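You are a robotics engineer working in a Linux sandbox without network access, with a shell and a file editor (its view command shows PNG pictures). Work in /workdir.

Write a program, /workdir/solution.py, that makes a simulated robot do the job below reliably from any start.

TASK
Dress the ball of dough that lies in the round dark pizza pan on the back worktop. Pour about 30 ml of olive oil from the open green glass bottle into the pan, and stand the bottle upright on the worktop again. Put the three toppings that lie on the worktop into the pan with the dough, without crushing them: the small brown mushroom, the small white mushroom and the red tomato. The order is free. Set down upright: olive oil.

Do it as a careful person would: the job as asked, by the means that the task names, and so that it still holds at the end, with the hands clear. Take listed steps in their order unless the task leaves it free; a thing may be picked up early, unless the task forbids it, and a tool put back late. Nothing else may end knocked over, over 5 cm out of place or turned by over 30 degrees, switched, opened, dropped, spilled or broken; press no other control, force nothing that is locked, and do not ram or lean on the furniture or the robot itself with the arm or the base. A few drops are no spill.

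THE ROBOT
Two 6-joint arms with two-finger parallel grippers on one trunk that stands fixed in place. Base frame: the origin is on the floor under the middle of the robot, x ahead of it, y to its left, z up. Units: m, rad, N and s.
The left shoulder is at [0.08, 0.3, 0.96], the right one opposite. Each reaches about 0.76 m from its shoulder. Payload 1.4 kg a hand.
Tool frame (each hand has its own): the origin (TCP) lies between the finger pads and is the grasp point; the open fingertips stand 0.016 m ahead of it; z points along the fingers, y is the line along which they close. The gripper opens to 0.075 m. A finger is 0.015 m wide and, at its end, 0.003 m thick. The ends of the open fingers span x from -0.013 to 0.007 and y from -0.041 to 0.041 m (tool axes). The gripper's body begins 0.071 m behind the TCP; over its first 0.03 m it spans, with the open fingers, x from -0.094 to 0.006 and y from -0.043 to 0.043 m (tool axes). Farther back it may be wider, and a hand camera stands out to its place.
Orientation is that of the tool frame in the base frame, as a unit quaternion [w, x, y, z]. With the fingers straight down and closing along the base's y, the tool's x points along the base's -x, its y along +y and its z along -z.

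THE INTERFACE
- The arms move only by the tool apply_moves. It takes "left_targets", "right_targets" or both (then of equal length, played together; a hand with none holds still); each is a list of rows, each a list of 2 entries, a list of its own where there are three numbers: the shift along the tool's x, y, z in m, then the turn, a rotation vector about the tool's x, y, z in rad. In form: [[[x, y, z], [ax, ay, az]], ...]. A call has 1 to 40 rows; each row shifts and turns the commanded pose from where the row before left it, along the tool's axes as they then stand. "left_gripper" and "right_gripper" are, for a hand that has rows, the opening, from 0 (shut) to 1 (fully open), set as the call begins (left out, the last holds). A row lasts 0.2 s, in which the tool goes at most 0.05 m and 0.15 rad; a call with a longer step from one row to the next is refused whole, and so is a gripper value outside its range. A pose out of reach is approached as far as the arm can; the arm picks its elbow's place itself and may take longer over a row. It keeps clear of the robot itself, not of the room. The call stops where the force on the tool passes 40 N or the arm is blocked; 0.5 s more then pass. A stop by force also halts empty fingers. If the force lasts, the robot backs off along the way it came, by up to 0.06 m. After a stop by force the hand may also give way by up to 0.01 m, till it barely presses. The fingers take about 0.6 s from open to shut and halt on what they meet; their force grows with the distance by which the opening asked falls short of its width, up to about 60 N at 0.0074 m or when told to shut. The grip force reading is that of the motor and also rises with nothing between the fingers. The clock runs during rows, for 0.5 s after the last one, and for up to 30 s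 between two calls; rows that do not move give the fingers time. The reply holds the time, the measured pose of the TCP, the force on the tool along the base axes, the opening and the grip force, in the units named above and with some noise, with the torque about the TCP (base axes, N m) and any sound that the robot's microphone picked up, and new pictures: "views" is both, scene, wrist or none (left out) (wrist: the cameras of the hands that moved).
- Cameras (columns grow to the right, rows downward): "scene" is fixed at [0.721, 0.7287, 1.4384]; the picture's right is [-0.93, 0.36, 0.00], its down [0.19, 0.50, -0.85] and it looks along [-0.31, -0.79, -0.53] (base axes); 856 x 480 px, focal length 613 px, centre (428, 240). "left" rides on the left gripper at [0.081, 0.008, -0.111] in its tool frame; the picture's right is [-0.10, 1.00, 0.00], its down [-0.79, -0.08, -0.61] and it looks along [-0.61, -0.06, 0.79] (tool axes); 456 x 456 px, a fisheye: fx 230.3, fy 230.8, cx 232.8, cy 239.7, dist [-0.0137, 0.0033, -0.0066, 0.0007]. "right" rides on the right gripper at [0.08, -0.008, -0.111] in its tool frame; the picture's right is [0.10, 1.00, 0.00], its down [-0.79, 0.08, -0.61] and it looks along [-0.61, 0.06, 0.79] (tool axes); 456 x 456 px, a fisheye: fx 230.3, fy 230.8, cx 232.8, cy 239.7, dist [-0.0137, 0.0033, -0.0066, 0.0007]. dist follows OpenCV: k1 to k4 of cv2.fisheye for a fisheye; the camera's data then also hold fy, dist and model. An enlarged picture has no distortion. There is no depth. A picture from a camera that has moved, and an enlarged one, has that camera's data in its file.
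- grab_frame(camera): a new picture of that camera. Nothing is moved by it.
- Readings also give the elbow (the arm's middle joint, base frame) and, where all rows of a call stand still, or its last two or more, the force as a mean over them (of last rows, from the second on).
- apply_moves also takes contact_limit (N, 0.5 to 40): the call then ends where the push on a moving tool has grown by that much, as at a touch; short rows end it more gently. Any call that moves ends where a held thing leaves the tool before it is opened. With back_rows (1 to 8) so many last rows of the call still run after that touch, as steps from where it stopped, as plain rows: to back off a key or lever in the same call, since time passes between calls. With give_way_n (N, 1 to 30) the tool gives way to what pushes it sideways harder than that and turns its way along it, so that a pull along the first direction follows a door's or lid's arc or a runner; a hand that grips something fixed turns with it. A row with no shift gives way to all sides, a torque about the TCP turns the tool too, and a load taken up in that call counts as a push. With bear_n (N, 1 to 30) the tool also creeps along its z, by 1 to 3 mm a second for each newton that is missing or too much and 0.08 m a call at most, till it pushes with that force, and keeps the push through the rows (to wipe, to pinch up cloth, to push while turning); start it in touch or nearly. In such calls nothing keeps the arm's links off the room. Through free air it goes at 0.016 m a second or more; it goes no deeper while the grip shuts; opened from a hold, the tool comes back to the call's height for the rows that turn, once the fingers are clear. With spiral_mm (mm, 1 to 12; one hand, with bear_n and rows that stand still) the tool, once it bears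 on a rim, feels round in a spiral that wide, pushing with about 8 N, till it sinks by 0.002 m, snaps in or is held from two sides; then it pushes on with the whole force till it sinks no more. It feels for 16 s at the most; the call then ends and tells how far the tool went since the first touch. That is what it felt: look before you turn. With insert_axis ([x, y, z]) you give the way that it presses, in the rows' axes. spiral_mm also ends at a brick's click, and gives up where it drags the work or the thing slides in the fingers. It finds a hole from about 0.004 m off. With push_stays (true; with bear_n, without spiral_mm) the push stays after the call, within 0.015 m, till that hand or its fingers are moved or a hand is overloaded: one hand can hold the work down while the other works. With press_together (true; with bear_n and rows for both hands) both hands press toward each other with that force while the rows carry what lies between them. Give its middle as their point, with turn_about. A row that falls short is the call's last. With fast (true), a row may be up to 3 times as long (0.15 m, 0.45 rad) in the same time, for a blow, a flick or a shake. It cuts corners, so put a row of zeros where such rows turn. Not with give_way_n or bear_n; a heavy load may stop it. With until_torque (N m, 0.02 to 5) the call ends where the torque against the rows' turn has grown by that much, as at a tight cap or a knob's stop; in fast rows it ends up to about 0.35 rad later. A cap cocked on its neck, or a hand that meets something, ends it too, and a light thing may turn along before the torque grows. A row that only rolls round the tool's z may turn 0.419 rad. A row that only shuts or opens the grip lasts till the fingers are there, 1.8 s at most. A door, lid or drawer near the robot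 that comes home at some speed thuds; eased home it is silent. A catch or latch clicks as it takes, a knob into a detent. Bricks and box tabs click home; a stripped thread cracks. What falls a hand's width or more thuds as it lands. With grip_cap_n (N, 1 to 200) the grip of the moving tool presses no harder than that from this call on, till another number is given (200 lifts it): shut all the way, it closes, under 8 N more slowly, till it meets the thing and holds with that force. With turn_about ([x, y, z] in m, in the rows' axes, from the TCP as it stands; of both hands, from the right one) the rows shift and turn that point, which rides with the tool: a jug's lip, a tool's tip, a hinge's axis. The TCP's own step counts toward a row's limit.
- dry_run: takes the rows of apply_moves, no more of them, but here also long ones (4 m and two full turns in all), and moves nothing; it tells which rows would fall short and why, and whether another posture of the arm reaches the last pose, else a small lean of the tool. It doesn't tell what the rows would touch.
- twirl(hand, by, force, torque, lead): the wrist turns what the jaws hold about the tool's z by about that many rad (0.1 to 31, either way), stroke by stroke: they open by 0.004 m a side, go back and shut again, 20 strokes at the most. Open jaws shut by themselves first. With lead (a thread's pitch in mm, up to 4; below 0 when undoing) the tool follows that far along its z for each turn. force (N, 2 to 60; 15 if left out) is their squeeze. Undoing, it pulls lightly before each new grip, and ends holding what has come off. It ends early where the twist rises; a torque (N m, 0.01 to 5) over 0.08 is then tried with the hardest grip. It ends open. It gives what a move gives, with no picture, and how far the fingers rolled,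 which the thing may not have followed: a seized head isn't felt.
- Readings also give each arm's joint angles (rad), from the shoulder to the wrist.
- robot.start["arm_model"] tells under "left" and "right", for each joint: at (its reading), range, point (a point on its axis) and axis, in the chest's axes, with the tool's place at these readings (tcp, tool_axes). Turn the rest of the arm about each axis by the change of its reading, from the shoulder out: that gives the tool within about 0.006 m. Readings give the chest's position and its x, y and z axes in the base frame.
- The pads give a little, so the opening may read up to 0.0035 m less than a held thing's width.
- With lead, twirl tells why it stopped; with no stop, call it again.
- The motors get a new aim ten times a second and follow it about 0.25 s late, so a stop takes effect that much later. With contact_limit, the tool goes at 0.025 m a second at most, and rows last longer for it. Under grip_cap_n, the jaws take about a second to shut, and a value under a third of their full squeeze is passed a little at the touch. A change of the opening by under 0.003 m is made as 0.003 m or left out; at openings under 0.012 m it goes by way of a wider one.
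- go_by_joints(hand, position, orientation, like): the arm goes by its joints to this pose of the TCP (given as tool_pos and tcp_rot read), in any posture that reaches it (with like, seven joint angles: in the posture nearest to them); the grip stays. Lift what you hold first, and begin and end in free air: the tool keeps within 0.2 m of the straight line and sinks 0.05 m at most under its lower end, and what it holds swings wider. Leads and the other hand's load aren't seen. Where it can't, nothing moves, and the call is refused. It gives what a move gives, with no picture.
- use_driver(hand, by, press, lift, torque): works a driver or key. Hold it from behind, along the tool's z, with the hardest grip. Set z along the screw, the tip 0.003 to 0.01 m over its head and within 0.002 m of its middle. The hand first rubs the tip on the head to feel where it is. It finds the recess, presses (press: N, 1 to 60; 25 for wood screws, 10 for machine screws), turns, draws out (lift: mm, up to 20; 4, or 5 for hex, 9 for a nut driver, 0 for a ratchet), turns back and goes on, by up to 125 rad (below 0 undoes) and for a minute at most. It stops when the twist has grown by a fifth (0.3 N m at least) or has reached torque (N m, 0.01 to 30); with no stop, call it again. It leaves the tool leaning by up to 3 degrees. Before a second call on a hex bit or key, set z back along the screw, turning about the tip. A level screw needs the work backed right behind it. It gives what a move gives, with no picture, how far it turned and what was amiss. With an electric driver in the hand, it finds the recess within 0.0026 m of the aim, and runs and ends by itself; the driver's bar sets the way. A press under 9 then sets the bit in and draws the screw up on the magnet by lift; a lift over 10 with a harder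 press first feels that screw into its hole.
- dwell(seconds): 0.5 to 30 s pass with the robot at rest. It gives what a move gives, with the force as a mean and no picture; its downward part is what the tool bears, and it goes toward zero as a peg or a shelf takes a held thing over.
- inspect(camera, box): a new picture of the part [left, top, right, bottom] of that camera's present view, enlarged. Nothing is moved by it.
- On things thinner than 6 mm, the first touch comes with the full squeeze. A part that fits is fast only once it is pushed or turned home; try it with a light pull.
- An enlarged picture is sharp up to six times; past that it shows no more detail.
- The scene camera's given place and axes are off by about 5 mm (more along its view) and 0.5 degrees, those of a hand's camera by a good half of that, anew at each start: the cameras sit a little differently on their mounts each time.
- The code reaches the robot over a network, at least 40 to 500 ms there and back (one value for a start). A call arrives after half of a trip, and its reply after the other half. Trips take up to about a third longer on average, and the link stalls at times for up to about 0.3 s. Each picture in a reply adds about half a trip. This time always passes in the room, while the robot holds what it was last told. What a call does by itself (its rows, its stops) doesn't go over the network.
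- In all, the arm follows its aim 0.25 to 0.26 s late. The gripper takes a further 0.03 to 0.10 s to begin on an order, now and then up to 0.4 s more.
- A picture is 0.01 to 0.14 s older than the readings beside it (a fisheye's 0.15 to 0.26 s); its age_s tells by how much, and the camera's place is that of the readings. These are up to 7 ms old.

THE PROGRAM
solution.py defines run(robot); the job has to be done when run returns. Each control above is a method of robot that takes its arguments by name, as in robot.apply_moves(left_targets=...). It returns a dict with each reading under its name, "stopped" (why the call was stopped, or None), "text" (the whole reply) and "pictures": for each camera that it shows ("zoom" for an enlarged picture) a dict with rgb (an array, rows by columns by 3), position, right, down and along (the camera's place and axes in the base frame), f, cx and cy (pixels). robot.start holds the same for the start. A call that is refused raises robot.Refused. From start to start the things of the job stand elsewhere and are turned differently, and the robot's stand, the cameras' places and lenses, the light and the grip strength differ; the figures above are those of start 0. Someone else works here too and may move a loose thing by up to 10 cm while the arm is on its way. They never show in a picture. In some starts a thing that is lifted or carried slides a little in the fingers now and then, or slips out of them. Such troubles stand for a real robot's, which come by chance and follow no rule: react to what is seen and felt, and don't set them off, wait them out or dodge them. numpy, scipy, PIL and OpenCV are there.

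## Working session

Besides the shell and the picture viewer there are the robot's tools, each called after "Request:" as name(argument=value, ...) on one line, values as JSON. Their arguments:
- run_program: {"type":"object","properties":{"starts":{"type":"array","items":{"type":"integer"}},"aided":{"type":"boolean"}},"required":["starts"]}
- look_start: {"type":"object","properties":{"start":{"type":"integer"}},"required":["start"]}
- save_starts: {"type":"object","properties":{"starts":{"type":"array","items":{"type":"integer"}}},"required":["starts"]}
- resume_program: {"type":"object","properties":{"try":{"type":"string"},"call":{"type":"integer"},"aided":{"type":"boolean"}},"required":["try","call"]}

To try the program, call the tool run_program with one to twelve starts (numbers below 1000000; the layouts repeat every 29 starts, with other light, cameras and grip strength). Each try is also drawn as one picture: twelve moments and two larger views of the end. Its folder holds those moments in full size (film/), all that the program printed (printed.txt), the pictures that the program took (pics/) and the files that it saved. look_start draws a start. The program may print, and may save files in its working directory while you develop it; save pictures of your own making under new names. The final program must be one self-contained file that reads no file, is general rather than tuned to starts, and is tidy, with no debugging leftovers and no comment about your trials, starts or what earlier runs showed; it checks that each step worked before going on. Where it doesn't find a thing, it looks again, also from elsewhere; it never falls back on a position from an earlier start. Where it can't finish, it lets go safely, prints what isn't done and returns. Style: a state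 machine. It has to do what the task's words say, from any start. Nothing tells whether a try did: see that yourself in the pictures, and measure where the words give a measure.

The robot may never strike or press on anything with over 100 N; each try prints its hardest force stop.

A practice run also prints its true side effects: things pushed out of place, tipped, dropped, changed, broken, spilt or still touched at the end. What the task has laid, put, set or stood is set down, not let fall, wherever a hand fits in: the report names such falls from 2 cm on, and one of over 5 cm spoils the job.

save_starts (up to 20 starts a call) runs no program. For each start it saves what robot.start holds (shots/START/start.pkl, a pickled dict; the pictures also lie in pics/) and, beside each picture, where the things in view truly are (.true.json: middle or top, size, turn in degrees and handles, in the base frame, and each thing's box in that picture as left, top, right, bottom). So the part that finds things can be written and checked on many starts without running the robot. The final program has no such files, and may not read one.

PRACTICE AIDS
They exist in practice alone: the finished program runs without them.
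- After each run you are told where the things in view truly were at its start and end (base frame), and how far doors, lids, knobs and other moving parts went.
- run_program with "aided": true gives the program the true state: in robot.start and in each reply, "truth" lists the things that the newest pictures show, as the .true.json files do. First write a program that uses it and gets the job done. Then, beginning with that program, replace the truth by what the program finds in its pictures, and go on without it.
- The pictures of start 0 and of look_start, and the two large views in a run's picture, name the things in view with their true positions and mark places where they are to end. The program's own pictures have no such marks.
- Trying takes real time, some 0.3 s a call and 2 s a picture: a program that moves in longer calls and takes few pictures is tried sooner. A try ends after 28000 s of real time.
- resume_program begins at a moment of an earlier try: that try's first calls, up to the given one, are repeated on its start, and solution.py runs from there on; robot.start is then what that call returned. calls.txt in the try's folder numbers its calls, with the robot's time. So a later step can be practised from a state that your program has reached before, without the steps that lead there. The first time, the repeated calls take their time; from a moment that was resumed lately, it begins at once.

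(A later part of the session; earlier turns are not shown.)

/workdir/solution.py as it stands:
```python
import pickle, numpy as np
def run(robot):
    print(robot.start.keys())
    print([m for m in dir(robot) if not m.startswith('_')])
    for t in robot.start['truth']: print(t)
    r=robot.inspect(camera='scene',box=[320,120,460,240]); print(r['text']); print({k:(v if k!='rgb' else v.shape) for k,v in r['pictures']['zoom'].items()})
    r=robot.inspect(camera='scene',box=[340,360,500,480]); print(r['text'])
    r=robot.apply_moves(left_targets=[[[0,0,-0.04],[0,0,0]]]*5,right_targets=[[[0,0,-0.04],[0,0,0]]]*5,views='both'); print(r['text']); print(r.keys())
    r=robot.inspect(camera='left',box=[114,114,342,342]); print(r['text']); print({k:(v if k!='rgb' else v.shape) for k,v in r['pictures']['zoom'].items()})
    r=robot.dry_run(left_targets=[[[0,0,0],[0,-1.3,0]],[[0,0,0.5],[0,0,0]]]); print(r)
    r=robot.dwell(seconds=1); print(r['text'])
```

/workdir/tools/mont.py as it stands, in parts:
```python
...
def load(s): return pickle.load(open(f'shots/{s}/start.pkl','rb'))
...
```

Request:
run_program(starts=[0], aided=true)

```text
start 0: the program ran to its end; ended at 4 s after 6 calls; force stops 0; side effects: none; picture: runs/003_start0/film.png
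truly, at the start (base frame, m): olive oil bottle middle [0.586, 0.326, 0.919], turned 132.0 degrees; pizza pan middle [0.67, 0.0, 0.831], turned -90.0 degrees; back counter worktop top [0.748, -0.305, 0.82], turned -90.0 degrees; mushroom middle [0.478, 0.275, 0.842], turned -149.0 degrees; mushroom middle [0.469, -0.258, 0.842], turned 11.0 degrees; tomato middle [0.638, -0.349, 0.846], turned 178.0 degrees; lid middle [0.7, 0.4, 0.828], turned -90.0 degrees; pepper mill middle [0.773, 0.241, 0.871], turned -90.0 degrees; top left back counter drawer middle [0.688, 0.484, 0.709], slid to 0.0 (shut 0.0, open 0.455); pepper mill head middle [0.773, 0.241, 0.943], turned to 0.0 degrees (shut 0.0, open 360.0); dough ball middle [0.67, 0.0, 0.844]; mixer bowl middle [0.68, 0.617, 0.936], turned -90.0 degrees; middle back counter cupboard door middle [0.497, -0.403, 0.47], turned to 0.0 degrees (shut 0.0, open 94.0); stand mixer beater middle [0.68, 0.635, 0.951], turned to 0.0 degrees (shut 0.0, open 180.0)
truly, at the end (base frame, m): olive oil bottle middle [0.586, 0.326, 0.919], turned 132.0 degrees; pizza pan middle [0.67, 0.0, 0.831], turned -90.0 degrees; back counter worktop top [0.748, -0.305, 0.82], turned -90.0 degrees; mushroom middle [0.478, 0.275, 0.842], turned -149.0 degrees; mushroom middle [0.469, -0.258, 0.842], turned 11.0 degrees; tomato middle [0.638, -0.349, 0.846], turned 178.0 degrees; lid middle [0.7, 0.4, 0.828], turned -90.0 degrees; pepper mill head middle [0.773, 0.241, 0.943], turned to 0.0 degrees (shut 0.0, open 360.0); pepper mill middle [0.773, 0.241, 0.871], turned -90.0 degrees; mixer bowl middle [0.68, 0.617, 0.936], turned -90.0 degrees; dough ball middle [0.67, 0.0, 0.844]; stand mixer beater middle [0.68, 0.635, 0.951], turned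 to 0.0 degrees (shut 0.0, open 180.0)
truly, parts that move: top left back counter drawer slides from 0 (shut) to 455 (open) mm: 0 at the start, 0 to 0 on the way, 0 at the end; pepper mill head turns from 0 (shut) to 360 (open) degrees: 0 at the start, 0 to 0 on the way, 0 at the end; middle back counter cupboard door turns from 0 (shut) to 94 (open) degrees: 0 at the start, 0 to 0 on the way, 0 at the end; stand mixer beater turns from 0 (shut) to 180 (open) degrees: 0 at the start, 0 to 0 on the way, 0 at the end
w': 132.0, 'tilt': 0, 'foot_top_z': [0.82, 1.018]}, {'name': 'pizza pan', 'centre': [0.67, 0.0, 0.831], 'size': [0.334, 0.326, 0.022], 'yaw': -90.0, 'tilt': 0, 'foot_top_z': [0.82, 0.842]}, {'name': 'back counter worktop', 'top': [0.748, -0.305, 0.82], 'size': [2.362, 0.576], 'yaw': -90.0}, {'name': 'mushroom', 'centre': [0.478, 0.275, 0.842], 'size': [0.05, 0.05, 0.044], 'yaw': -149.0, 'tilt': 0, 'foot_top_z': [0.82, 0.864]}, {'name': 'mushroom', 'centre': [0.469, -0.258, 0.842], 'size': [0.05, 0.05, 0.044], 'yaw': 11.0, 'tilt': 0, 'foot_top_z': [0.82, 0.864]}, {'name': 'tomato', 'centre': [0.638, -0.349, 0.846], 'size': [0.066, 0.066, 0.051], 'yaw': 178.0, 'tilt': 0, 'foot_top_z': [0.82, 0.871]}, {'name': 'lid', 'centre': [0.7, 0.4, 0.828], 'size': [0.032, 0.032, 0.016], 'yaw': -90.0, 'tilt': 0, 'foot_top_z': [0.82, 0.836]}, {'name': 'pepper mill head', 'centre': [0.773, 0.241, 0.943], 'moves': 'turns', 'axis': [0.0, 0.0, -1.0], 'pivot': [0.773, 0.241, 0.819], 'now': 0.0, 'shut_open': [0.0, 360.0]}, {'name': 'pepper mill', 'centre': [0.773, 0.241, 0.871], 'size': [0.047, 0.047, 0.103], 'yaw': -90.0, 'tilt': 0, 'foot_top_z': [0.82, 0.923]}, {'name': 'mixer bowl', 'centre': [0.68, 0.617, 0.936], 'size': [0.237, 0.2, 0.15], 'yaw': -90.0, 'tilt': 0, 'foot_top_z':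 [0.86, 1.011], 'handles': [[0.68, 0.505, 0.96]]}, {'name': 'dough ball', 'centre': [0.67, 0.0, 0.844], 'corners': [[0.711, -0.029, 0.838], [0.7, 0.041, 0.838], [0.629, 0.029, 0.838], [0.641, -0.041, 0.838]], 'top_z': 0.869}, {'name': 'stand mixer beater', 'centre': [0.68, 0.635, 0.951], 'moves': 'turns', 'axis': [0.0, 0.0, 1.0], 'pivot': [0.68, 0.635, 1.008], 'now': 0.0, 'shut_open': [0.0, 180.0]}], 'pictures': {}}
time_s: 3.5
left_tool_pos: [0.3966, 0.303, 1.0058]
left_tcp_rot: [-0.004, -0.002, 1.0, 0.004]
left_wrist_force: [-1.8, 0.9, -1.5]
left_mean force: [-2.45, 0.48, -2.28]
left_torque: [0.0, -0.06, -0.03]
left_width: 0.075
left_gripper_force: 0.1
left_joint angles: [-0.003, 0.45, 0.0, 1.169, 1.529, 1.58, -0.002]
left_elbow: [0.1951, 0.301, 1.198]
right_tool_pos: [0.3976, -0.2998, 1.0105]
right_tcp_rot: [0.004, -0.004, 1.0, -0.003]
right_wrist_force: [-3.1, 0.2, -1.4]
right_mean force: [-3.39, -0.32, -1.81]
right_torque: [-0.02, -0.02, 0.02]
right_width: 0.075
right_gripper_force: 0.0
right_joint angles: [0.005, 0.44, 0.0, 1.161, 1.531, 1.578, -0.005]
right_elbow: [0.193, -0.2989, 1.1992]
chest position: [0.0001, -0.0002, 0.9599]
chest axes: [[1.0, 0.0, 0.0], [0.0, 1.0, 0.0], [0.0, 0.0, 1.0]]
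```

```bash
cd /workdir && ls -R runs/003_start0 | head -50; cat runs/003_start0/calls.txt; grep -v "^{'name'" runs/003_start0/printed.txt | cut -c1-900 | grep -v "^left_\|^right_\|^chest" | head -50
```

```text
runs/003_start0:
calls.txt
film
film.png
pics
printed.txt
solution.py

runs/003_start0/film:
00_0s.png
01_0s.png
02_0s.png
03_2s.png
04_2s.png
05_2s.png
06_2s.png
07_2s.png
08_2s.png
09_4s.png
10_4s.png
11_4s.png

runs/003_start0/pics:
000_left.json
000_left.png
000_right.json
000_right.png
000_scene.json
000_scene.png
001_zoom.json
001_zoom.png
002_zoom.json
002_zoom.png
003_left.json
003_left.png
003_right.json
003_right.png
003_scene.json
003_scene.png
004_zoom.json
004_zoom.png
1 0.1 s inspect
2 0.2 s inspect
3 1.6 s apply_moves
4 1.8 s inspect
5 1.9 s dry_run
6 3.5 s dwell
dict_keys(['stopped', 'text', 'time_s', 'left_tool_pos', 'left_tcp_rot', 'left_wrist_force', 'left_torque', 'left_width', 'left_gripper_force', 'left_joint angles', 'left_elbow', 'right_tool_pos', 'right_tcp_rot', 'right_wrist_force', 'right_torque', 'right_width', 'right_gripper_force', 'right_joint angles', 'right_elbow', 'chest position', 'chest axes', 'truth', 'pictures', 'arm_model'])
['Refused', 'start']
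4.00 times; it has an f, cx and cy of its own
{'position': array([0.721 , 0.7287, 1.4384]), 'right': array([-0.9322,  0.3621,  0.    ]), 'down': array([ 0.1925,  0.4956, -0.8469]), 'along': array([-0.3067, -0.7895, -0.5317]), 'f': 2450.2, 'cx': 580.0, 'cy': 480.0, 'age_s': 0.092, 'rgb': (480, 856, 3)}
4.00 times; it has an f, cx and cy of its own
time_s: 1.6
left hand out of reach, approached as far as the arm can: row 4 (row 4: joint 4 at its end (1 is at the shoulder); short by 0.037 m and 0.0 rad)
right hand out of reach, approached as far as the arm can: row 4 (row 4: joint 4 at its end (1 is at the shoulder); short by 0.035 m and 0.0 rad)
left joints allow a turn about the tool's z of: [2.094, -2.094]
right joints allow a turn about the tool's z of: [2.094, -2.094]
dict_keys(['stopped', 'text', 'time_s', 'left_tool_pos', 'left_tcp_rot', 'left_wrist_force', 'left_torque', 'left_width', 'left_gripper_force', 'left_joint angles', 'left_elbow', 'left hand out of reach, approached as far as the arm can', 'right_tool_pos', 'right_tcp_rot', 'right_wrist_force', 'right_torque', 'right_width', 'right_gripper_force', 'right_joint angles', 'right_elbow', 'right hand out of reach, approached as far as the arm can', "left joints allow a turn about the tool's z of", "right joints allow a turn about the tool's z of", 'chest position', 'chest axes', 'truth', 'pictures'])
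1.61 times; it has an f, cx and cy of its own
{'position': array([0.3165, 0.3099, 1.1168]), 'right': array([0.0931, 0.9956, 0.0073]), 'down': array([ 0.7924, -0.0785,  0.6049]), 'along': array([ 0.6029, -0.0506, -0.7963]), 'f': 369.8, 'cx': 239.6, 'cy': 256.1, 'age_s': 0.166, 'rgb': (456, 456, 3)}
{'stopped': None, 'text': 'left hand would fall short: row 2 (row 2: the arm is stretched; short by 0.066 m and 0.0 rad; no clear posture reaches the last pose from here)', 'left hand would fall short': 'row 2 (row 2: the arm is stretched; short by 0.066 m and 0.0 rad; no clear posture reaches the last pose from here)', 'truth': [{'name': 'olive oil bottle', 'centre': [0.586, 0.326, 0.919], 'size': [0.062, 0.062, 0.198], 'yaw': 132.0, 'tilt': 0, 'foot_top_z': [0.82, 1.018]}, {'name': 'pizza pan', 'centre': [0.67, 0.0, 0.831], 'size': [0.334, 0.326, 0.022], 'yaw': -90.0, 'tilt': 0, 'foot_top_z': [0.82, 0.842]}, {'name': 'back counter worktop', 'top': [0.748, -0.305, 0.82], 'size': [2.362, 0.576], 'yaw': -90.0}, {'name': 'mushroom', 'centre': [0.478, 0.275, 0.842], 'size': [0.05, 0.05, 0.044], 'yaw': -149.0, 'tilt': 0, 'foot_top_z': [0.82, 0.864]}, {'name': 'mushroom', 'centre': [0.469, -0
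time_s: 3.5
```

```bash
cd /workdir && cat > tools/m.py <<'E'
#!/usr/bin/env python3
"""montage: m.py out cols height files..."""
import sys,cv2,numpy as np,os
out,cols,h=sys.argv[1],int(sys.argv[2]),int(sys.argv[3])
g=float(os.environ.get('G',1))
ims=[]
for f in sys.argv[4:]:
    im=cv2.imread(f)
    if g!=1: im=(255*(im/255.)**g).astype(np.uint8)
    im=cv2.resize(im,(int(im.shape[1]*h/im.shape[0]),h),interpolation=cv2.INTER_AREA)
    cv2.putText(im,os.path.basename(f)[:-4],(4,14),0,0.45,(0,255,255),1)
    ims.append(im)
rows=[np.hstack(ims[i:i+cols]) for i in range(0,len(ims),cols)]
W=max(r.shape[1] for r in rows)
cv2.imwrite(out,np.vstack([np.pad(r,((0,0),(0,W-r.shape[1]),(0,0))) for r in rows]))
E
chmod +x tools/m.py; P=runs/003_start0/pics; G=0.7 tools/m.py view/a.png 3 440 $P/001_zoom.png $P/002_zoom.png  $P/003_left.png $P/003_right.png $P/004_zoom.png $P/000_left.png; G=0.7 tools/m.py view/a.png 2 400 $P/001_zoom.png $P/002_zoom.png;  G=0.7 tools/m.py view/b.png 3 456 $P/003_left.png $P/003_right.png $P/004_zoom.png
```

```text
(no output)
```

View /workdir/view/a.png

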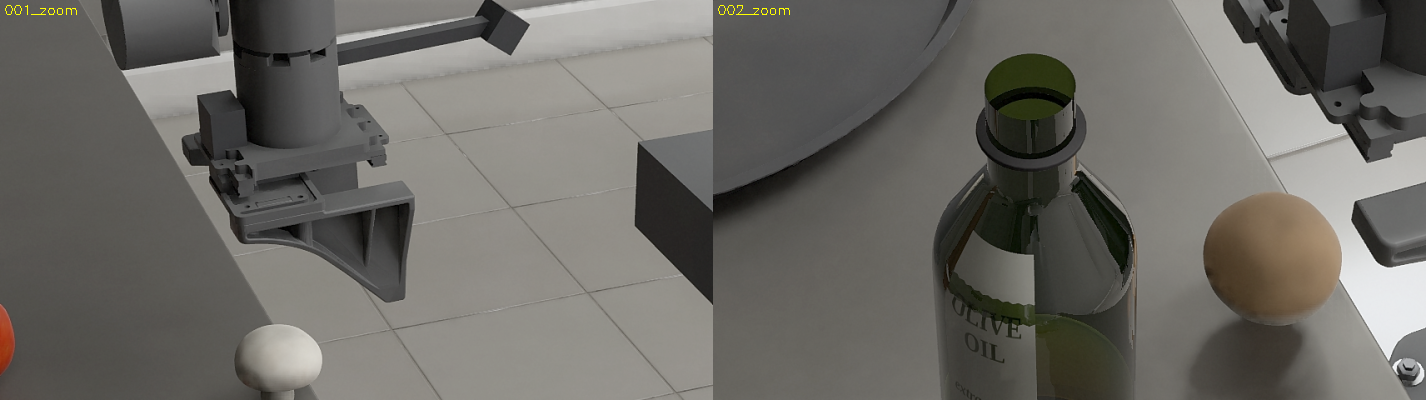

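View /workdir/view/b.png

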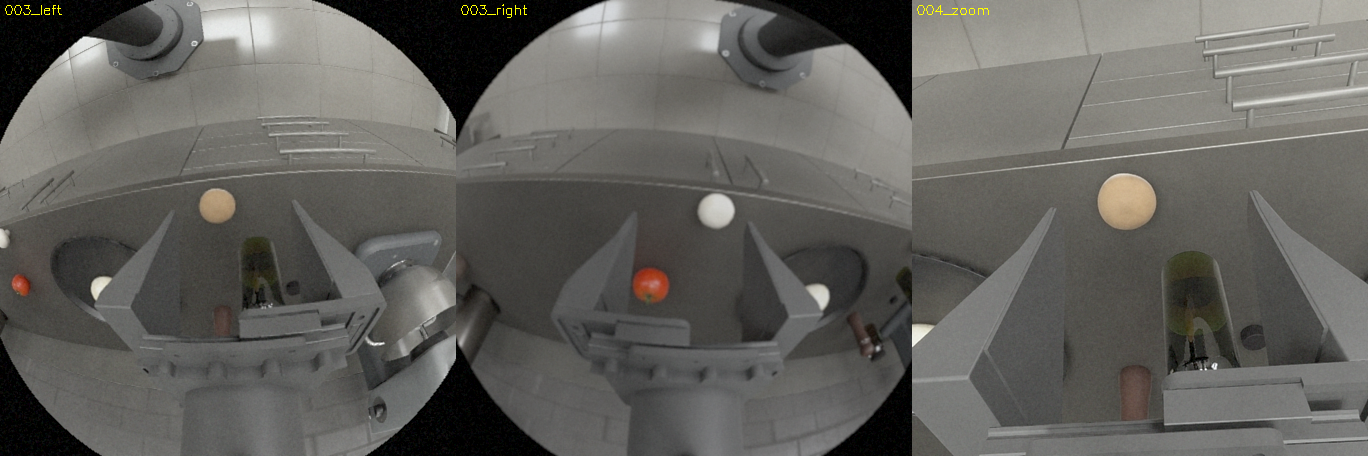

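```bash
mkdir -p /workdir/dev && cd /workdir && cat > dev/base.py <<'E'
import numpy as np, cv2, pickle, time
from scipy.spatial.transform import Rotation as Rot
from scipy.optimize import least_squares
np.set_printoptions(precision=4,suppress=True,linewidth=200)
def rv(v): return cv2.Rodrigues(np.asarray(v,float))[0]
def logr(R): return Rot.from_matrix(R).as_rotvec()
def quat2R(q): return Rot.from_quat([q[1],q[2],q[3],q[0]]).as_matrix()
def R2quat(R):
    x,y,z,w=Rot.from_matrix(R).as_quat(); return [w,x,y,z]
def ori(yaw,pitch,roll=0.):
    """pitch: below the horizon"""
    c,s=np.cos(pitch),np.sin(pitch)
    R=np.array([[-s,0,c],[0,1,0],[-c,0,-s]])
    return rv([0,0,yaw])@R@rv([0,0,roll])
class Kin:
    def __init__(s,m,chest):
        k=[0,1,3,4,5,6]
        s.at=np.array(m['at'])[k]; s.lim=np.array(m['range'])[k]
        s.pt=np.array(m['point'])[k]+chest; s.ax=np.array(m['axis'])[k]; s.ax/=np.linalg.norm(s.ax,axis=1)[:,None]
        s.tcp=np.array(m['tcp'])+chest; U,_,V=np.linalg.svd(np.array(m['tool_axes']).T); s.R=U@V
    def chain(s,q):
        R=np.eye(3);t=np.zeros(3);P=[];A=[]
        for i in range(6):
            P.append(R@s.pt[i]+t);A.append(R@s.ax[i])
            Ri=rv(s.ax[i]*(q[i]-s.at[i])); t=t+R@(s.pt[i]-Ri@s.pt[i]); R=R@Ri
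        return R@s.tcp+t,R@s.R,np.array(P),np.array(A)
    def fk(s,q): return s.chain(q)[:2]
    def ik(s,p,R,q0,n=40,margin=0.0):
        q=np.array(q0,float)
        for _ in range(n):
            pp,RR,P,A=s.chain(q)
            e=np.r_[p-pp,0.2*cv2.Rodrigues(R@RR.T)[0].ravel()]
            if np.linalg.norm(e)<2e-4: return q,True
            J=np.vstack([np.cross(A,pp-P).T,0.2*A.T])
            d=np.linalg.solve(J.T@J+1e-4*np.eye(6),J.T@e)
            d*=min(1,0.4/np.abs(d).max())
            q=np.clip(q+d,s.lim[:,0]+margin,s.lim[:,1]-margin)
        return q,False
def project(cam,P):
    d=np.atleast_2d(P)-cam['position']
    x,y,z=d@cam['right'],d@cam['down'],d@cam['along']
    if cam.get('model')=='fisheye':
        r=np.hypot(x,y)+1e-12; t=np.arctan2(r,z); k=cam['dist']
        td=t*(1+k[0]*t**2+k[1]*t**4+k[2]*t**6+k[3]*t**8)
        return np.c_[cam['cx']+cam['f']*td*x/r,cam['cy']+cam['fy']*td*y/r]
    return np.c_[cam['cx']+cam['f']*x/z,cam['cy']+cam.get('fy',cam['f'])*y/z]
def rays(cam,uv):
    uv=np.atleast_2d(uv).astype(float)
    x=(uv[:,0]-cam['cx'])/cam['f'];y=(uv[:,1]-cam['cy'])/cam.get('fy',cam['f'])
    if cam.get('model')=='fisheye':
        td=np.hypot(x,y)+1e-12;t=td.copy();k=cam['dist']
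        for _ in range(6): t=td/(1+k[0]*t**2+k[1]*t**4+k[2]*t**6+k[3]*t**8)
        d=np.c_[np.sin(t)*x/td,np.sin(t)*y/td,np.cos(t)]
    else:
        d=np.c_[x,y,np.ones_like(x)];d/=np.linalg.norm(d,axis=1)[:,None]
    return d@np.array([cam['right'],cam['down'],cam['along']])
class Bot:
    def __init__(s,robot):
        s.r=robot;s.last=robot.start;s.log=[]
        s.kin={h:Kin(robot.start['arm_model'][h],np.array(robot.start['chest position'])) for h in('left','right')}
        s.cmd={h:s.pose(h) for h in s.kin}
        s.log.append(('start',{},robot.start,dict(s.cmd)))
    def call(s,name,**kw):
        r=getattr(s.r,name)(**kw)
        if 'left_tool_pos' in r: s.last=r
        s.log.append((name,kw,r,dict(s.cmd)))
        return r
    def save(s): pickle.dump(s.log,open('log.pkl','wb'))
    def pose(s,h): return np.array(s.last[h+'_tool_pos']),quat2R(s.last[h+'_tcp_rot'])
    def q(s,h): return np.array(s.last[h+'_joint angles'])[[0,1,3,4,5,6]]
    def rows(s,h,way,step=0.04,turn=0.12):
        p,R=s.cmd[h];out=[]
        for p1,R1 in way:
            p1=np.array(p1,float);w=logr(R.T@R1)
            n=max(1,int(np.ceil(max(np.linalg.norm(p1-p)/step,np.linalg.norm(w)/turn))))
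            for i in range(n):
                Ri=R@rv(w*i/n); out.append([(Ri.T@(p1-p)/n).tolist(),(w/n).tolist()])
            p,R=p1,R1
        s.cmd[h]=(p,R);return out
    def go(s,left=None,right=None,step=0.04,turn=0.12,**kw):
        rows={h:s.rows(h,w,step,turn) for h,w in(('left',left),('right',right)) if w}
        n=max(map(len,rows.values()))
        for h in rows: rows[h]+=[[[0,0,0],[0,0,0]]]*(n-len(rows[h]))
        for i in range(0,n,40):
            r=s.call('apply_moves',**{h+'_targets':v[i:i+40] for h,v in rows.items()},**kw)
            if r['stopped'] or 'out of reach' in r['text']: print('!!',r['stopped'],[l for l in r['text'].split('\n') if 'reach' in l])
        return r
    def err(s,h):
        p,R=s.pose(h);pc,Rc=s.cmd[h]
        return f"{h} at {p} d_mm {np.round((p-pc)*1e3,1)} d_deg {np.round(np.degrees(logr(R@Rc.T)),1)} F {s.last[h+'_wrist_force']} w {s.last[h+'_width']} g {s.last[h+'_gripper_force']}"
def thing(r,name,k=0):
    t=[t for t in r.get('truth',[]) if t['name']==name]
    return t[k] if len(t)>k else None
D=np.radians
E
cat > dev/e1.py <<'E'
def run(robot):
    b=Bot(robot)
    bt=np.array(thing(robot.start,'olive oil bottle')['centre']);pan=np.array(thing(robot.start,'pizza pan')['centre'])
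    pl,Rl=b.cmd['left'];pr,Rr=b.cmd['right']
    b.go(left=[(pl+[0,0,0.1],Rl),([0.40,0.3,1.12],ori(0,D(60)))],right=[(pr+[0,0,0.1],Rr),([0.40,-0.3,1.12],ori(0,D(60)))],views='both')
    print(b.err('left'));print(b.err('right'))
    b.go(left=[([0.36,0.3,1.12],ori(0,D(40)))],right=[([0.45,-0.15,1.05],ori(D(30),D(60)))],views='both')
    print(b.err('left'));print(b.err('right'))
    R=ori(np.arctan2(bt[1]-0.3,bt[0]-0.06),D(20))
    g=np.r_[bt[:2],0.92]
    b.go(left=[(g-0.2*R[:,2],R)],views='both');print(b.err('left'))
    b.call('inspect',camera='left',box=[150,100,320,270])
    b.go(left=[(g-0.1*R[:,2],R)],views='both');print(b.err('left'))
    b.call('inspect',camera='left',box=[120,80,350,310])
    for i in range(8):
        b.go(left=[(b.cmd['left'][0]+[0,0.002*(1 if i<4 else -1),0],R)]);print(b.err('left'))
    b.save()
E
cat dev/base.py dev/e1.py > solution.py
```

```text
(no output)
```

Request:
run_program(starts=[0], aided=true)

```text
start 0: the program ran to its end; ended at 13 s after 14 calls; force stops 0; side effects: none; picture: runs/004_start0/film.png
truly, at the start (base frame, m): olive oil bottle middle [0.586, 0.326, 0.919], turned 132.0 degrees; pizza pan middle [0.67, 0.0, 0.831], turned -90.0 degrees; back counter worktop top [0.748, -0.305, 0.82], turned -90.0 degrees; mushroom middle [0.478, 0.275, 0.842], turned -149.0 degrees; mushroom middle [0.469, -0.258, 0.842], turned 11.0 degrees; tomato middle [0.638, -0.349, 0.846], turned 178.0 degrees; lid middle [0.7, 0.4, 0.828], turned -90.0 degrees; pepper mill middle [0.773, 0.241, 0.871], turned -90.0 degrees; top left back counter drawer middle [0.688, 0.484, 0.709], slid to 0.0 (shut 0.0, open 0.455); pepper mill head middle [0.773, 0.241, 0.943], turned to 0.0 degrees (shut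 0.0, open 360.0); dough ball middle [0.67, 0.0, 0.844]; mixer bowl middle [0.68, 0.617, 0.936], turned -90.0 degrees; middle back counter cupboard door middle [0.497, -0.403, 0.47], turned to 0.0 degrees (shut 0.0, open 94.0); stand mixer beater middle [0.68, 0.635, 0.951], turned to 0.0 degrees (shut 0.0, open 180.0)
truly, at the end (base frame, m): olive oil bottle middle [0.586, 0.326, 0.919], turned 132.0 degrees; pizza pan middle [0.67, 0.0, 0.831], turned -90.0 degrees; back counter worktop top [0.748, -0.305, 0.82], turned -90.0 degrees; mushroom middle [0.478, 0.275, 0.842], turned -149.0 degrees; mushroom middle [0.469, -0.258, 0.842], turned 11.0 degrees; tomato middle [0.638, -0.349, 0.846], turned 178.0 degrees; lid middle [0.7, 0.4, 0.828], turned -90.0 degrees; pepper mill head middle [0.773, 0.241, 0.943], turned to 0.0 degrees (shut 0.0, open 360.0); pepper mill middle [0.773, 0.241, 0.871], turned -90.0 degrees; dough ball middle [0.67, 0.0, 0.844]; top left back counter drawer middle [0.688, 0.484, 0.709], slid to 0.0 (shut 0.0, open 0.455); mixer bowl middle [0.68, 0.617, 0.936], turned -90.0 degrees; lid middle [0.857, 0.39, 0.949], turned -140.0 degrees; caper jar middle [0.857, 0.39, 0.886], turned -140.0 degrees; stand mixer head middle [0.761, 0.635, 1.106], turned to -0.0 degrees (shut 0.0, open 50.0); stand mixer middle [0.75, 0.635, 0.932], turned -90.0 degrees
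truly, parts that move: top left back counter drawer slides from 0 (shut) to 455 (open) mm: 0 at the start, 0 to 0 on the way, 0 at the end; pepper mill head turns from 0 (shut) to 360 (open) degrees: 0 at the start, 0 to 0 on the way, 0 at the end; middle back counter cupboard door turns from 0 (shut) to 94 (open) degrees: 0 at the start, 0 to 0 on the way, 0 at the end; stand mixer beater turns from 0 (shut) to 180 (open) degrees: 0 at the start, 0 to 0 on the way, 0 at the end; stand mixer head turns from 0 (shut) to 50 (open) degrees: -0 at the start, -0 to -0 on the way, -0 at the end
left at [0.4003 0.3019 1.1155] d_mm [ 0.3  1.9 -4.5] d_deg [0.3 1.  0.2] F [-1.5, 0.9, -3.6] w 0.075 g 0.2
right at [ 0.3992 -0.3004  1.1143] d_mm [-0.8 -0.4 -5.7] d_deg [-0.2  1.   0.2] F [-3.6, 0.4, -4.8] w 0.075 g 0.1
left at [0.3598 0.301  1.1215] d_mm [-0.2  1.   1.5] d_deg [0.  0.3 0.3] F [1.5, 0.3, 2.7] w 0.075 g 0.1
right at [ 0.4488 -0.153   1.0511] d_mm [-1.2 -3.   1.1] d_deg [-0.1  0.  -0.5] F [-6.2, -1.9, -5.5] w 0.075 g 0.0
left at [0.3999 0.3149 0.992 ] d_mm [ 1.6 -1.8  3.6] d_deg [ 0.  -0.5 -0.4] F [1.7, 0.7, 3.7] w 0.075 g 0.1
left at [0.488  0.3205 0.9518] d_mm [-4.1 -0.9 -2.4] d_deg [-0.   0.6 -0.2] F [-6.6, -0.8, -0.2] w 0.075 g 0.0
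left at [0.4886 0.3225 0.9509] d_mm [-3.5 -0.9 -3.3] d_deg [-0.1  0.7  0.1] F [-4.4, -0.8, -0.4] w 0.075 g 0.0
left at [0.4887 0.3242 0.9514] d_mm [-3.4 -1.2 -2.8] d_deg [-0.1  0.6  0.1] F [-4.3, -1.7, 0.3] w 0.075 g 0.0
left at [0.4888 0.3264 0.9515] d_mm [-3.3 -1.  -2.7] d_deg [-0.1  0.6  0.2] F [-2.6, -1.1, -0.1] w 0.075 g 0.1
left at [0.4888 0.3284 0.9514] d_mm [-3.3 -1.  -2.8] d_deg [-0.1  0.6  0.2] F [-3.0, -1.4, 1.1] w 0.075 g 0.0
left at [0.4891 0.3276 0.9513] d_mm [-3.   0.2 -2.9] d_deg [-0.2  0.6  0.1] F [-1.7, -0.2, 0.2] w 0.075 g 0.2
left at [0.489  0.3267 0.9514] d_mm [-3.1  1.3 -2.8] d_deg [-0.2  0.6 -0. ] F [-3.3, -0.4, 0.6] w 0.075 g 0.0
left at [0.4891 0.3246 0.9515] d_mm [-3.   1.2 -2.7] d_deg [-0.2  0.6 -0. ] F [-3.5, 0.4, 1.3] w 0.075 g 0.2
left at [0.4893 0.3226 0.9517] d_mm [-2.8  1.2 -2.5] d_deg [ 0.1  0.5 -0.1] F [-2.3, 0.9, 1.0] w 0.075 g 0.1
```

```bash
cd /workdir && ls runs/004_start0 runs/004_start0/pics | grep -v json | tr '\n' ' '; P=runs/004_start0/pics; G=0.7 tools/m.py view/a.png 4 400 $P/001_left.png $P/001_right.png $P/002_left.png $P/002_right.png $P/003_left.png $P/004_zoom.png $P/005_left.png $P/006_zoom.png
cat > dev/a1.py <<'E'
import sys;sys.path.insert(0,'dev')
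from base import *
L=pickle.load(open(sys.argv[1]+'/log.pkl','rb'))
for n,kw,r,cmd in L:
    if 'truth' in r: print(n,list(r['pictures']),[(t['name'][:6],t.get('box')) for t in r['truth']][:5])
E
python3 dev/a1.py runs/004_start0 | head -8
```

```text
runs/004_start0: calls.txt film film.png log.pkl pics printed.txt solution.py  runs/004_start0/pics: 000_left.png 000_right.png 000_scene.png 001_left.png 001_right.png 001_scene.png 002_left.png 002_right.png 002_scene.png 003_left.png 003_scene.png 004_zoom.png 005_left.png 005_scene.png 006_zoom.png start ['scene', 'right', 'left'] [('olive ', None), ('pizza ', None), ('back c', None), ('mushro', None), ('mushro', None)]
apply_moves ['scene', 'right', 'left'] [('olive ', None), ('pizza ', None), ('back c', None), ('mushro', None), ('mushro', None)]
apply_moves ['scene', 'right', 'left'] [('olive ', None), ('pizza ', None), ('back c', None), ('mushro', None), ('mushro', None)]
apply_moves ['scene', 'left'] [('olive ', None), ('pizza ', None), ('back c', None), ('mushro', None), ('mushro', None)]
inspect ['zoom'] [('olive ', None), ('pizza ', None), ('back c', None), ('mushro', None), ('mushro', None)]
apply_moves ['scene', 'left'] [('olive ', None), ('pizza ', None), ('back c', None), ('mushro', None), ('mushro', None)]
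inspect ['zoom'] [('olive ', None), ('pizza ', None), ('back c', None), ('mushro', None), ('mushro', None)]
apply_moves [] [('olive ', None), ('pizza ', None), ('back c', None), ('mushro', None), ('mushro', None)]
```

View /workdir/view/a.png

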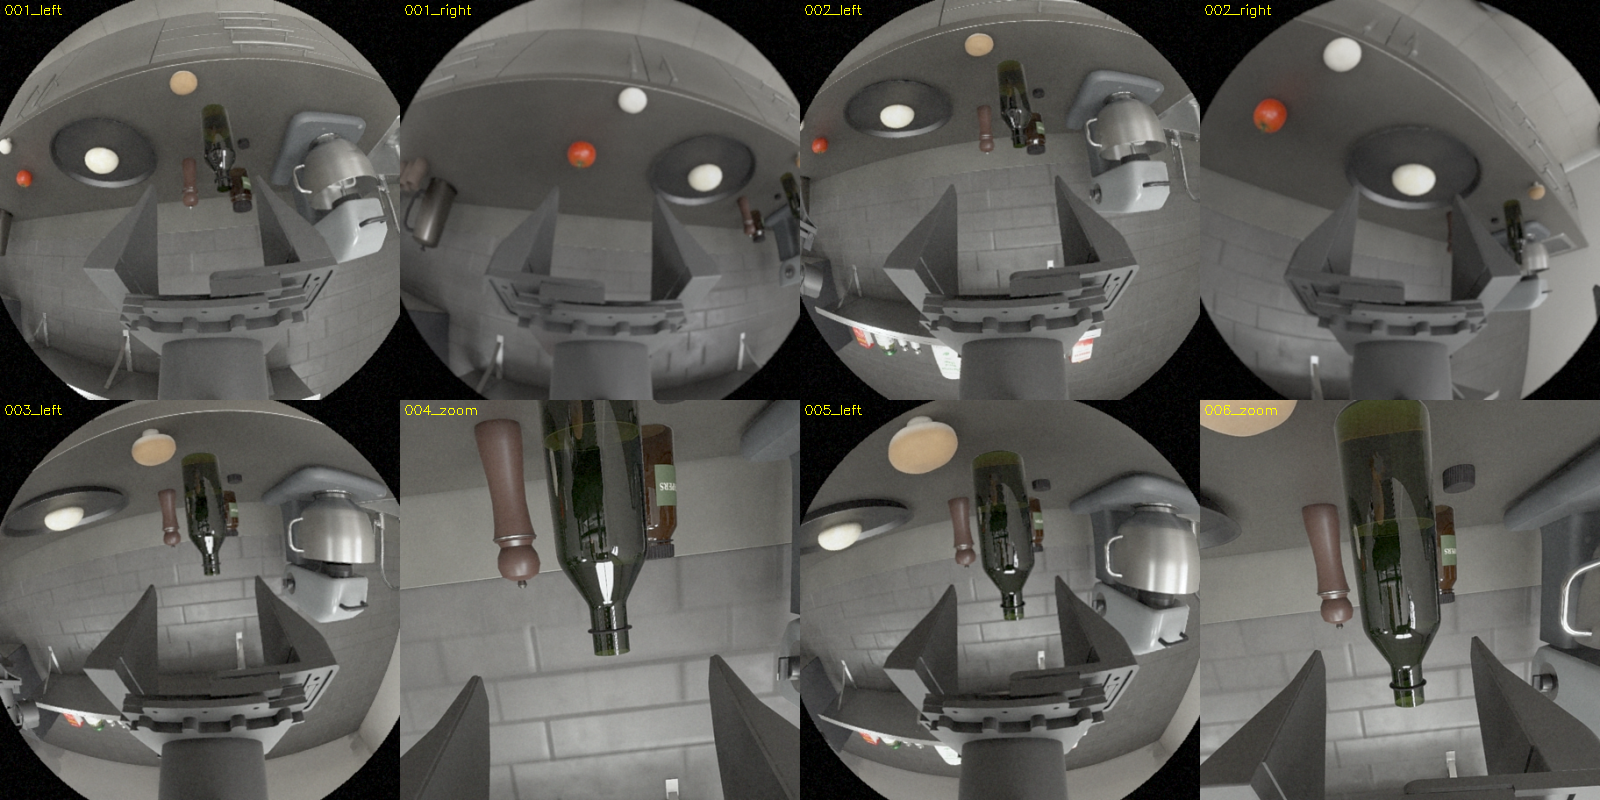

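```bash
cd /workdir && ls runs/004_start0/pics/*true* 2>/dev/null | head -3; cat > dev/a1.py <<'E'
import sys;sys.path.insert(0,'dev')
from base import *
L=pickle.load(open(sys.argv[1]+'/log.pkl','rb'))
T={}
for n,kw,r,cmd in L:
    for t in r.get('truth',[]): T[(t['name'],tuple(t.get('centre',[0])))]=t
ims=[]
for n,kw,r,cmd in L:
    for c,cam in r['pictures'].items():
        if c=='scene': continue
        im=(255*(cam['rgb']/255.)**0.7).astype(np.uint8)[...,::-1].copy()
        for (name,ce),t in T.items():
            if name in('olive oil bottle','mushroom','tomato','pizza pan','pepper mill'):
                rad=t['size'][0]/2;a=np.linspace(0,6.3,40)
                for z in t['foot_top_z']:
                    P=np.c_[ce[0]+rad*np.cos(a),ce[1]+rad*np.sin(a),z+0*a]
                    cv2.polylines(im,[project(cam,P).astype(np.int32)],0,(0,255,0),1)
        ims.append(im)
ims=ims[2:10]
cv2.imwrite('view/a.png',cv2.resize(np.vstack([np.hstack(ims[:4]),np.hstack(ims[4:8])]),None,fx=.88,fy=.88,interpolation=cv2.INTER_AREA))
E
python3 dev/a1.py runs/004_start0
```

```text
(no output)
```

View /workdir/view/a.png

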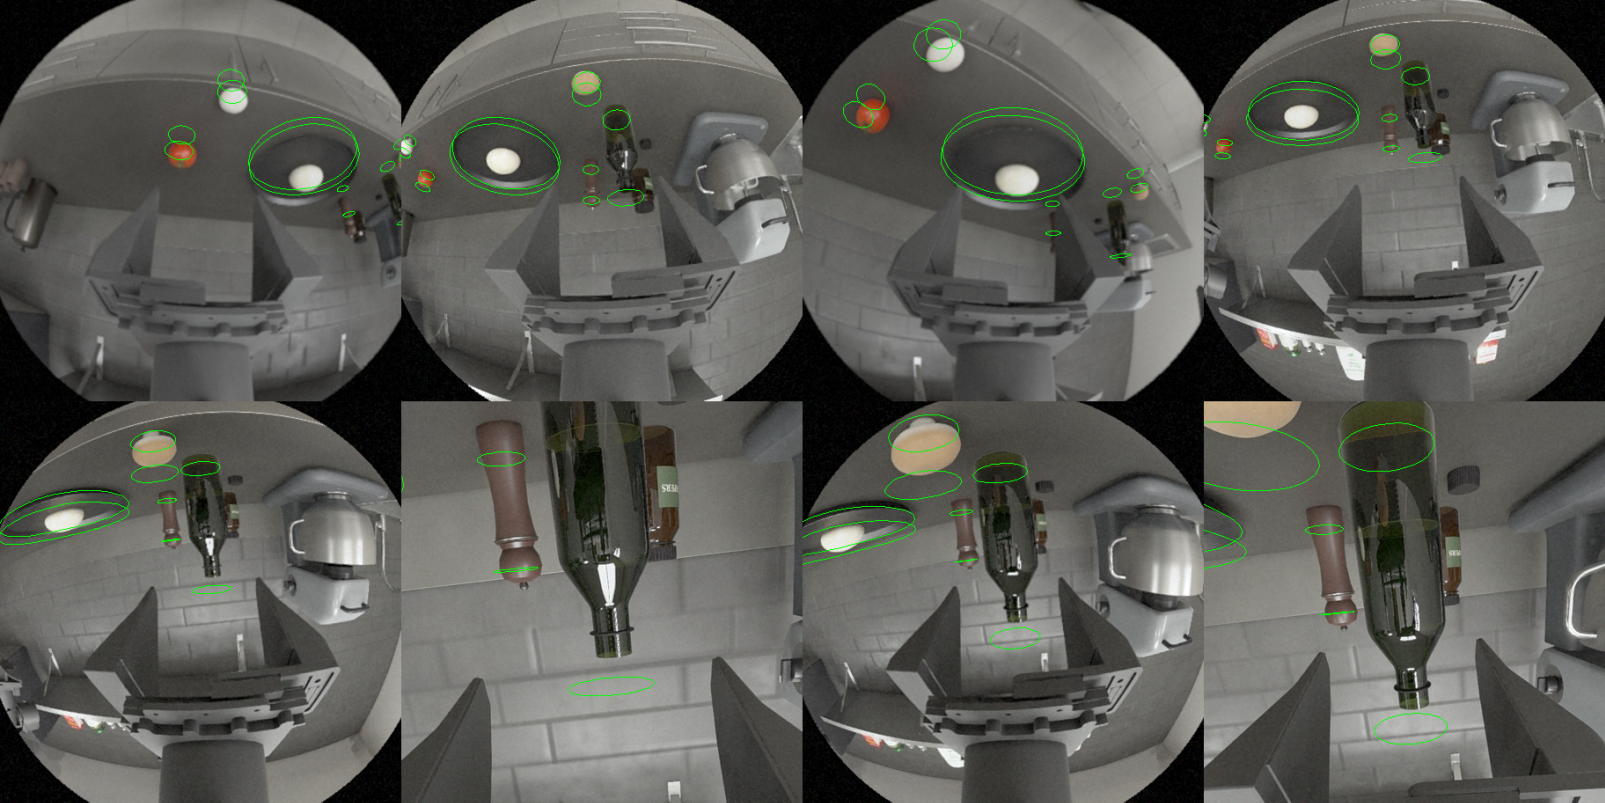

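```bash
cd /workdir && cat > dev/e2.py <<'E'
def run(robot):
    b=Bot(robot)
    bt=np.array(thing(robot.start,'olive oil bottle')['centre']);pan=np.array(thing(robot.start,'pizza pan')['centre'])
    pl,Rl=b.cmd['left'];pr,Rr=b.cmd['right']
    b.go(left=[(pl+[0,0,0.1],Rl),([0.40,0.3,1.12],ori(0,D(60))),([0.36,0.3,1.12],ori(0,D(40)))],right=[(pr+[0,0,0.1],Rr),([0.40,-0.3,1.12],ori(0,D(60)))])
    th=D(22)
    R=ori(np.arctan2(bt[1]-0.3,bt[0]-0.06),th)
    g=np.r_[bt[:2],0.925]
    spot=np.r_[pan[:2]+[-0.095,0.02],0.825]
    Rv=ori(D(40),D(50))
    b.go(left=[(g-0.2*R[:,2],R),(g-0.1*R[:,2],R)],right=[(spot-0.2*Rv[:,2]+[0,0,0.05],Rv)],views='both')
    g=g+0.008*np.r_[R[:2,2],0]
    b.go(left=[(g,R)],step=0.02,views='wrist');print(b.err('left'))
    b.go(left=[(g,R)]*5,left_gripper=0,views='wrist');print(b.err('left'))
    b.go(left=[(g+[0,0,0.1],R)],step=0.02,views='both');print(b.err('left'))
    print(thing(b.last,'olive oil bottle'))
    mouth=R.T@(np.r_[bt[:2],1.018]-g)
    def pose(phi,z):
        Rp=ori(D(-15),th,D(phi)); return (np.r_[spot[:2]+[0.003,0.01],z]-Rp@mouth,Rp)
    b.go(left=[pose(30,1.07),pose(50,1.0),pose(70,0.95)],step=0.02,turn=0.08,views='both');print(b.err('left'))
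    def zoom(camname,P,half):
        cam=[l[2]['pictures'][camname] for l in b.log if camname in l[2]['pictures']][-1]
        u,v=project(cam,P)[0];h=half*cam['f']/np.linalg.norm(P-cam['position'])
        return b.call('inspect',camera=camname,box=[int(u-h),int(v-h),int(u+h),int(v+h)])
    for phi in range(76,108,2):
        b.go(left=[pose(phi,0.93)])
        r=zoom('right',spot+[0,0,0.03],0.12);zoom('scene',spot+[0,0,0.03],0.1)
        t=thing(r,'olive oil bottle')
        print(phi,b.last['time_s'],b.err('left')[24:],t and {k:v for k,v in t.items() if k not in('name','size','yaw','foot_top_z')},thing(r,'pizza pan') if phi==106 else '')
    b.go(left=[pose(70,0.95),pose(50,1.0),pose(30,1.07),(g+[0,0,0.1],R),(g,R)],views='both')
    b.go(left=[(g,R)]*4,left_gripper=1)
    b.go(left=[(g-0.1*R[:,2],R)],views='both')
    b.save()
E
cat dev/base.py dev/e2.py > solution.py
```

```text
(no output)
```

Request:
run_program(starts=[0], aided=true)

```text
start 0: the program ran to its end; ended at 39 s after 57 calls; force stops 0; side effects: oil bottle tipped; spilled 25 ml or g; something was spilt; picture: runs/005_start0/film.png
truly, at the start (base frame, m): olive oil bottle middle [0.586, 0.326, 0.919], turned 132.0 degrees; pizza pan middle [0.67, 0.0, 0.831], turned -90.0 degrees; back counter worktop top [0.748, -0.305, 0.82], turned -90.0 degrees; mushroom middle [0.478, 0.275, 0.842], turned -149.0 degrees; mushroom middle [0.469, -0.258, 0.842], turned 11.0 degrees; tomato middle [0.638, -0.349, 0.846], turned 178.0 degrees; lid middle [0.7, 0.4, 0.828], turned -90.0 degrees; pepper mill middle [0.773, 0.241, 0.871], turned -90.0 degrees; top left back counter drawer middle [0.688, 0.484, 0.709], slid to 0.0 (shut 0.0, open 0.455); pepper mill head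 middle [0.773, 0.241, 0.943], turned to 0.0 degrees (shut 0.0, open 360.0); dough ball middle [0.67, 0.0, 0.844]; mixer bowl middle [0.68, 0.617, 0.936], turned -90.0 degrees; middle back counter cupboard door middle [0.497, -0.403, 0.47], turned to 0.0 degrees (shut 0.0, open 94.0); stand mixer beater middle [0.68, 0.635, 0.951], turned to 0.0 degrees (shut 0.0, open 180.0)
truly, at the end (base frame, m): olive oil bottle middle [0.653, 0.283, 0.851], turned -78.0 degrees; pizza pan middle [0.67, 0.0, 0.831], turned -90.0 degrees; back counter worktop top [0.748, -0.305, 0.82], turned -90.0 degrees; mushroom middle [0.478, 0.275, 0.842], turned -149.0 degrees; mushroom middle [0.469, -0.258, 0.842], turned 11.0 degrees; tomato middle [0.638, -0.349, 0.846], turned 178.0 degrees; dough ball middle [0.67, 0.0, 0.844]; pepper mill head middle [0.786, 0.243, 0.943], turned to 0.0 degrees (shut 0.0, open 360.0); pepper mill middle [0.786, 0.243, 0.871], turned -82.0 degrees; lid middle [0.857, 0.39, 0.949], turned -140.0 degrees; caper jar middle [0.857, 0.39, 0.886], turned -140.0 degrees
truly, parts that move: top left back counter drawer slides from 0 (shut) to 455 (open) mm: 0 at the start, 0 to 0 on the way, 0 at the end; pepper mill head turns from 0 (shut) to 360 (open) degrees: 0 at the start, 0 to 0 on the way, 0 at the end; middle back counter cupboard door turns from 0 (shut) to 94 (open) degrees: 0 at the start, 0 to 0 on the way, 0 at the end; stand mixer beater turns from 0 (shut) to 180 (open) degrees: 0 at the start, 0 to 0 on the way, 0 at the end; stand mixer head turns from 0 (shut) to 50 (open) degrees: -0 at the start, -0 to -0 on the way, -0 at the end; stand mixer speed dial turns from 0 (shut) to 120 (open) degrees: 0 at the start, 0 to 0 on the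 way, 0 at the end; left back counter cupboard door turns from 0 (shut) to 94 (open) degrees: 0 at the start, 0 to 0 on the way, 0 at the end
-0.8, -0.8, 2.6] w 0.0223 g 60.3 {'centre': [0.632, 0.194, 0.872], 'tilt': 77} 
78 18.1 .8789] d_mm [ -4.4  -4.3 -19.4] d_deg [-0.5  1.9  0. ] F [-1.0, -1.3, 1.1] w 0.0223 g 60.2 {'centre': [0.632, 0.195, 0.871], 'tilt': 77} 
80 19.1 .8751] d_mm [ -6.5  -3.7 -25.8] d_deg [-0.9  2.8  0.3] F [-0.4, -0.6, 0.5] w 0.0223 g 60.3 {'centre': [0.633, 0.196, 0.869], 'tilt': 78} 
82 20.1 .8713] d_mm [ -8.5  -2.7 -32.3] d_deg [-1.1  3.9  0.2] F [-0.1, -1.5, 1.0] w 0.0223 g 60.3 {'centre': [0.633, 0.197, 0.868], 'tilt': 79} 
84 21.2 .8702] d_mm [-10.2  -2.2 -36.1] d_deg [-1.1  4.5  0.4] F [-4.0, 0.7, 0.5] w 0.0223 g 60.0 {'centre': [0.637, 0.196, 0.867], 'tilt': 80} 
86 22.2 .8714] d_mm [-10.5  -2.2 -37.6] d_deg [-1.3  4.7  0.4] F [-3.6, 0.5, -0.3] w 0.0223 g 60.1 {'centre': [0.643, 0.194, 0.868], 'tilt': 79} 
88 23.2 .8701] d_mm [-12.3  -1.1 -41.6] d_deg [-0.9  5.3  0.4] F [-4.6, 0.0, -0.8] w 0.0223 g 60.2 {'centre': [0.648, 0.192, 0.868], 'tilt': 80} 
90 24.2 .868 ] d_mm [-13.8   0.  -46.4] d_deg [-0.4  6.2  0.2] F [-4.3, 1.5, 0.0] w 0.0223 g 59.9 {'centre': [0.651, 0.191, 0.867], 'tilt': 80} 
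92 25.2 .8692] d_mm [-14.    0.6 -47.9] d_deg [-0.7  6.2  0.4] F [-7.0, 2.0, -0.6] w 0.0223 g 59.9 {'centre': [0.658, 0.188, 0.867], 'tilt': 80} 
94 26.2 .8701] d_mm [-13.9   2.  -49.7] d_deg [-0.8  6.4  0.5] F [-5.3, 1.3, -0.2] w 0.0223 g 59.5 {'centre': [0.664, 0.185, 0.868], 'tilt': 79} 
96 27.3 .8727] d_mm [-13.2   2.5 -49.8] d_deg [-0.6  6.6  0.6] F [0.6, -0.3, 0.6] w 0.0223 g 60.0 {'centre': [0.67, 0.182, 0.869], 'tilt': 79} 
98 28.3 .8733] d_mm [-14.2   1.6 -51.8] d_deg [-0.4  6.9  0.6] F [-5.1, 2.6, -0.6] w 0.0223 g 59.8 {'centre': [0.675, 0.178, 0.87], 'tilt': 79} 
100 29.3 .8752] d_mm [-13.3   3.5 -52.6] d_deg [0.1 6.9 0.7] F [-2.7, 0.6, -0.6] w 0.0223 g 60.3 {'centre': [0.681, 0.172, 0.871], 'tilt': 78} 
102 30.3 .8775] d_mm [-13.3   3.4 -53. ] d_deg [0.  6.7 0.6] F [0.9, -1.0, -0.5] w 0.0223 g 60.1 {'centre': [0.686, 0.167, 0.873], 'tilt': 77} 
104 31.3 .8791] d_mm [-13.8   3.3 -54. ] d_deg [0.2 6.7 0.5] F [-0.4, 0.7, -0.1] w 0.0223 g 59.5 {'centre': [0.69, 0.163, 0.874], 'tilt': 77} 
106 32.4 .8803] d_mm [-13.2   4.7 -55.4] d_deg [0.4 7.  0.8] F [-3.4, 1.1, 0.4] w 0.0223 g 59.6 {'centre': [0.693, 0.159, 0.875], 'tilt': 77} {'name': 'pizza pan', 'centre': [0.67, 0.0, 0.831], 'size': [0.334, 0.326, 0.022], 'yaw': -90.0, 'tilt': 0, 'foot_top_z': [0.82, 0.842]}
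!! stopped in row 8 (left hand): the held thing left the tool; the commanded pose is now the measured one []
```

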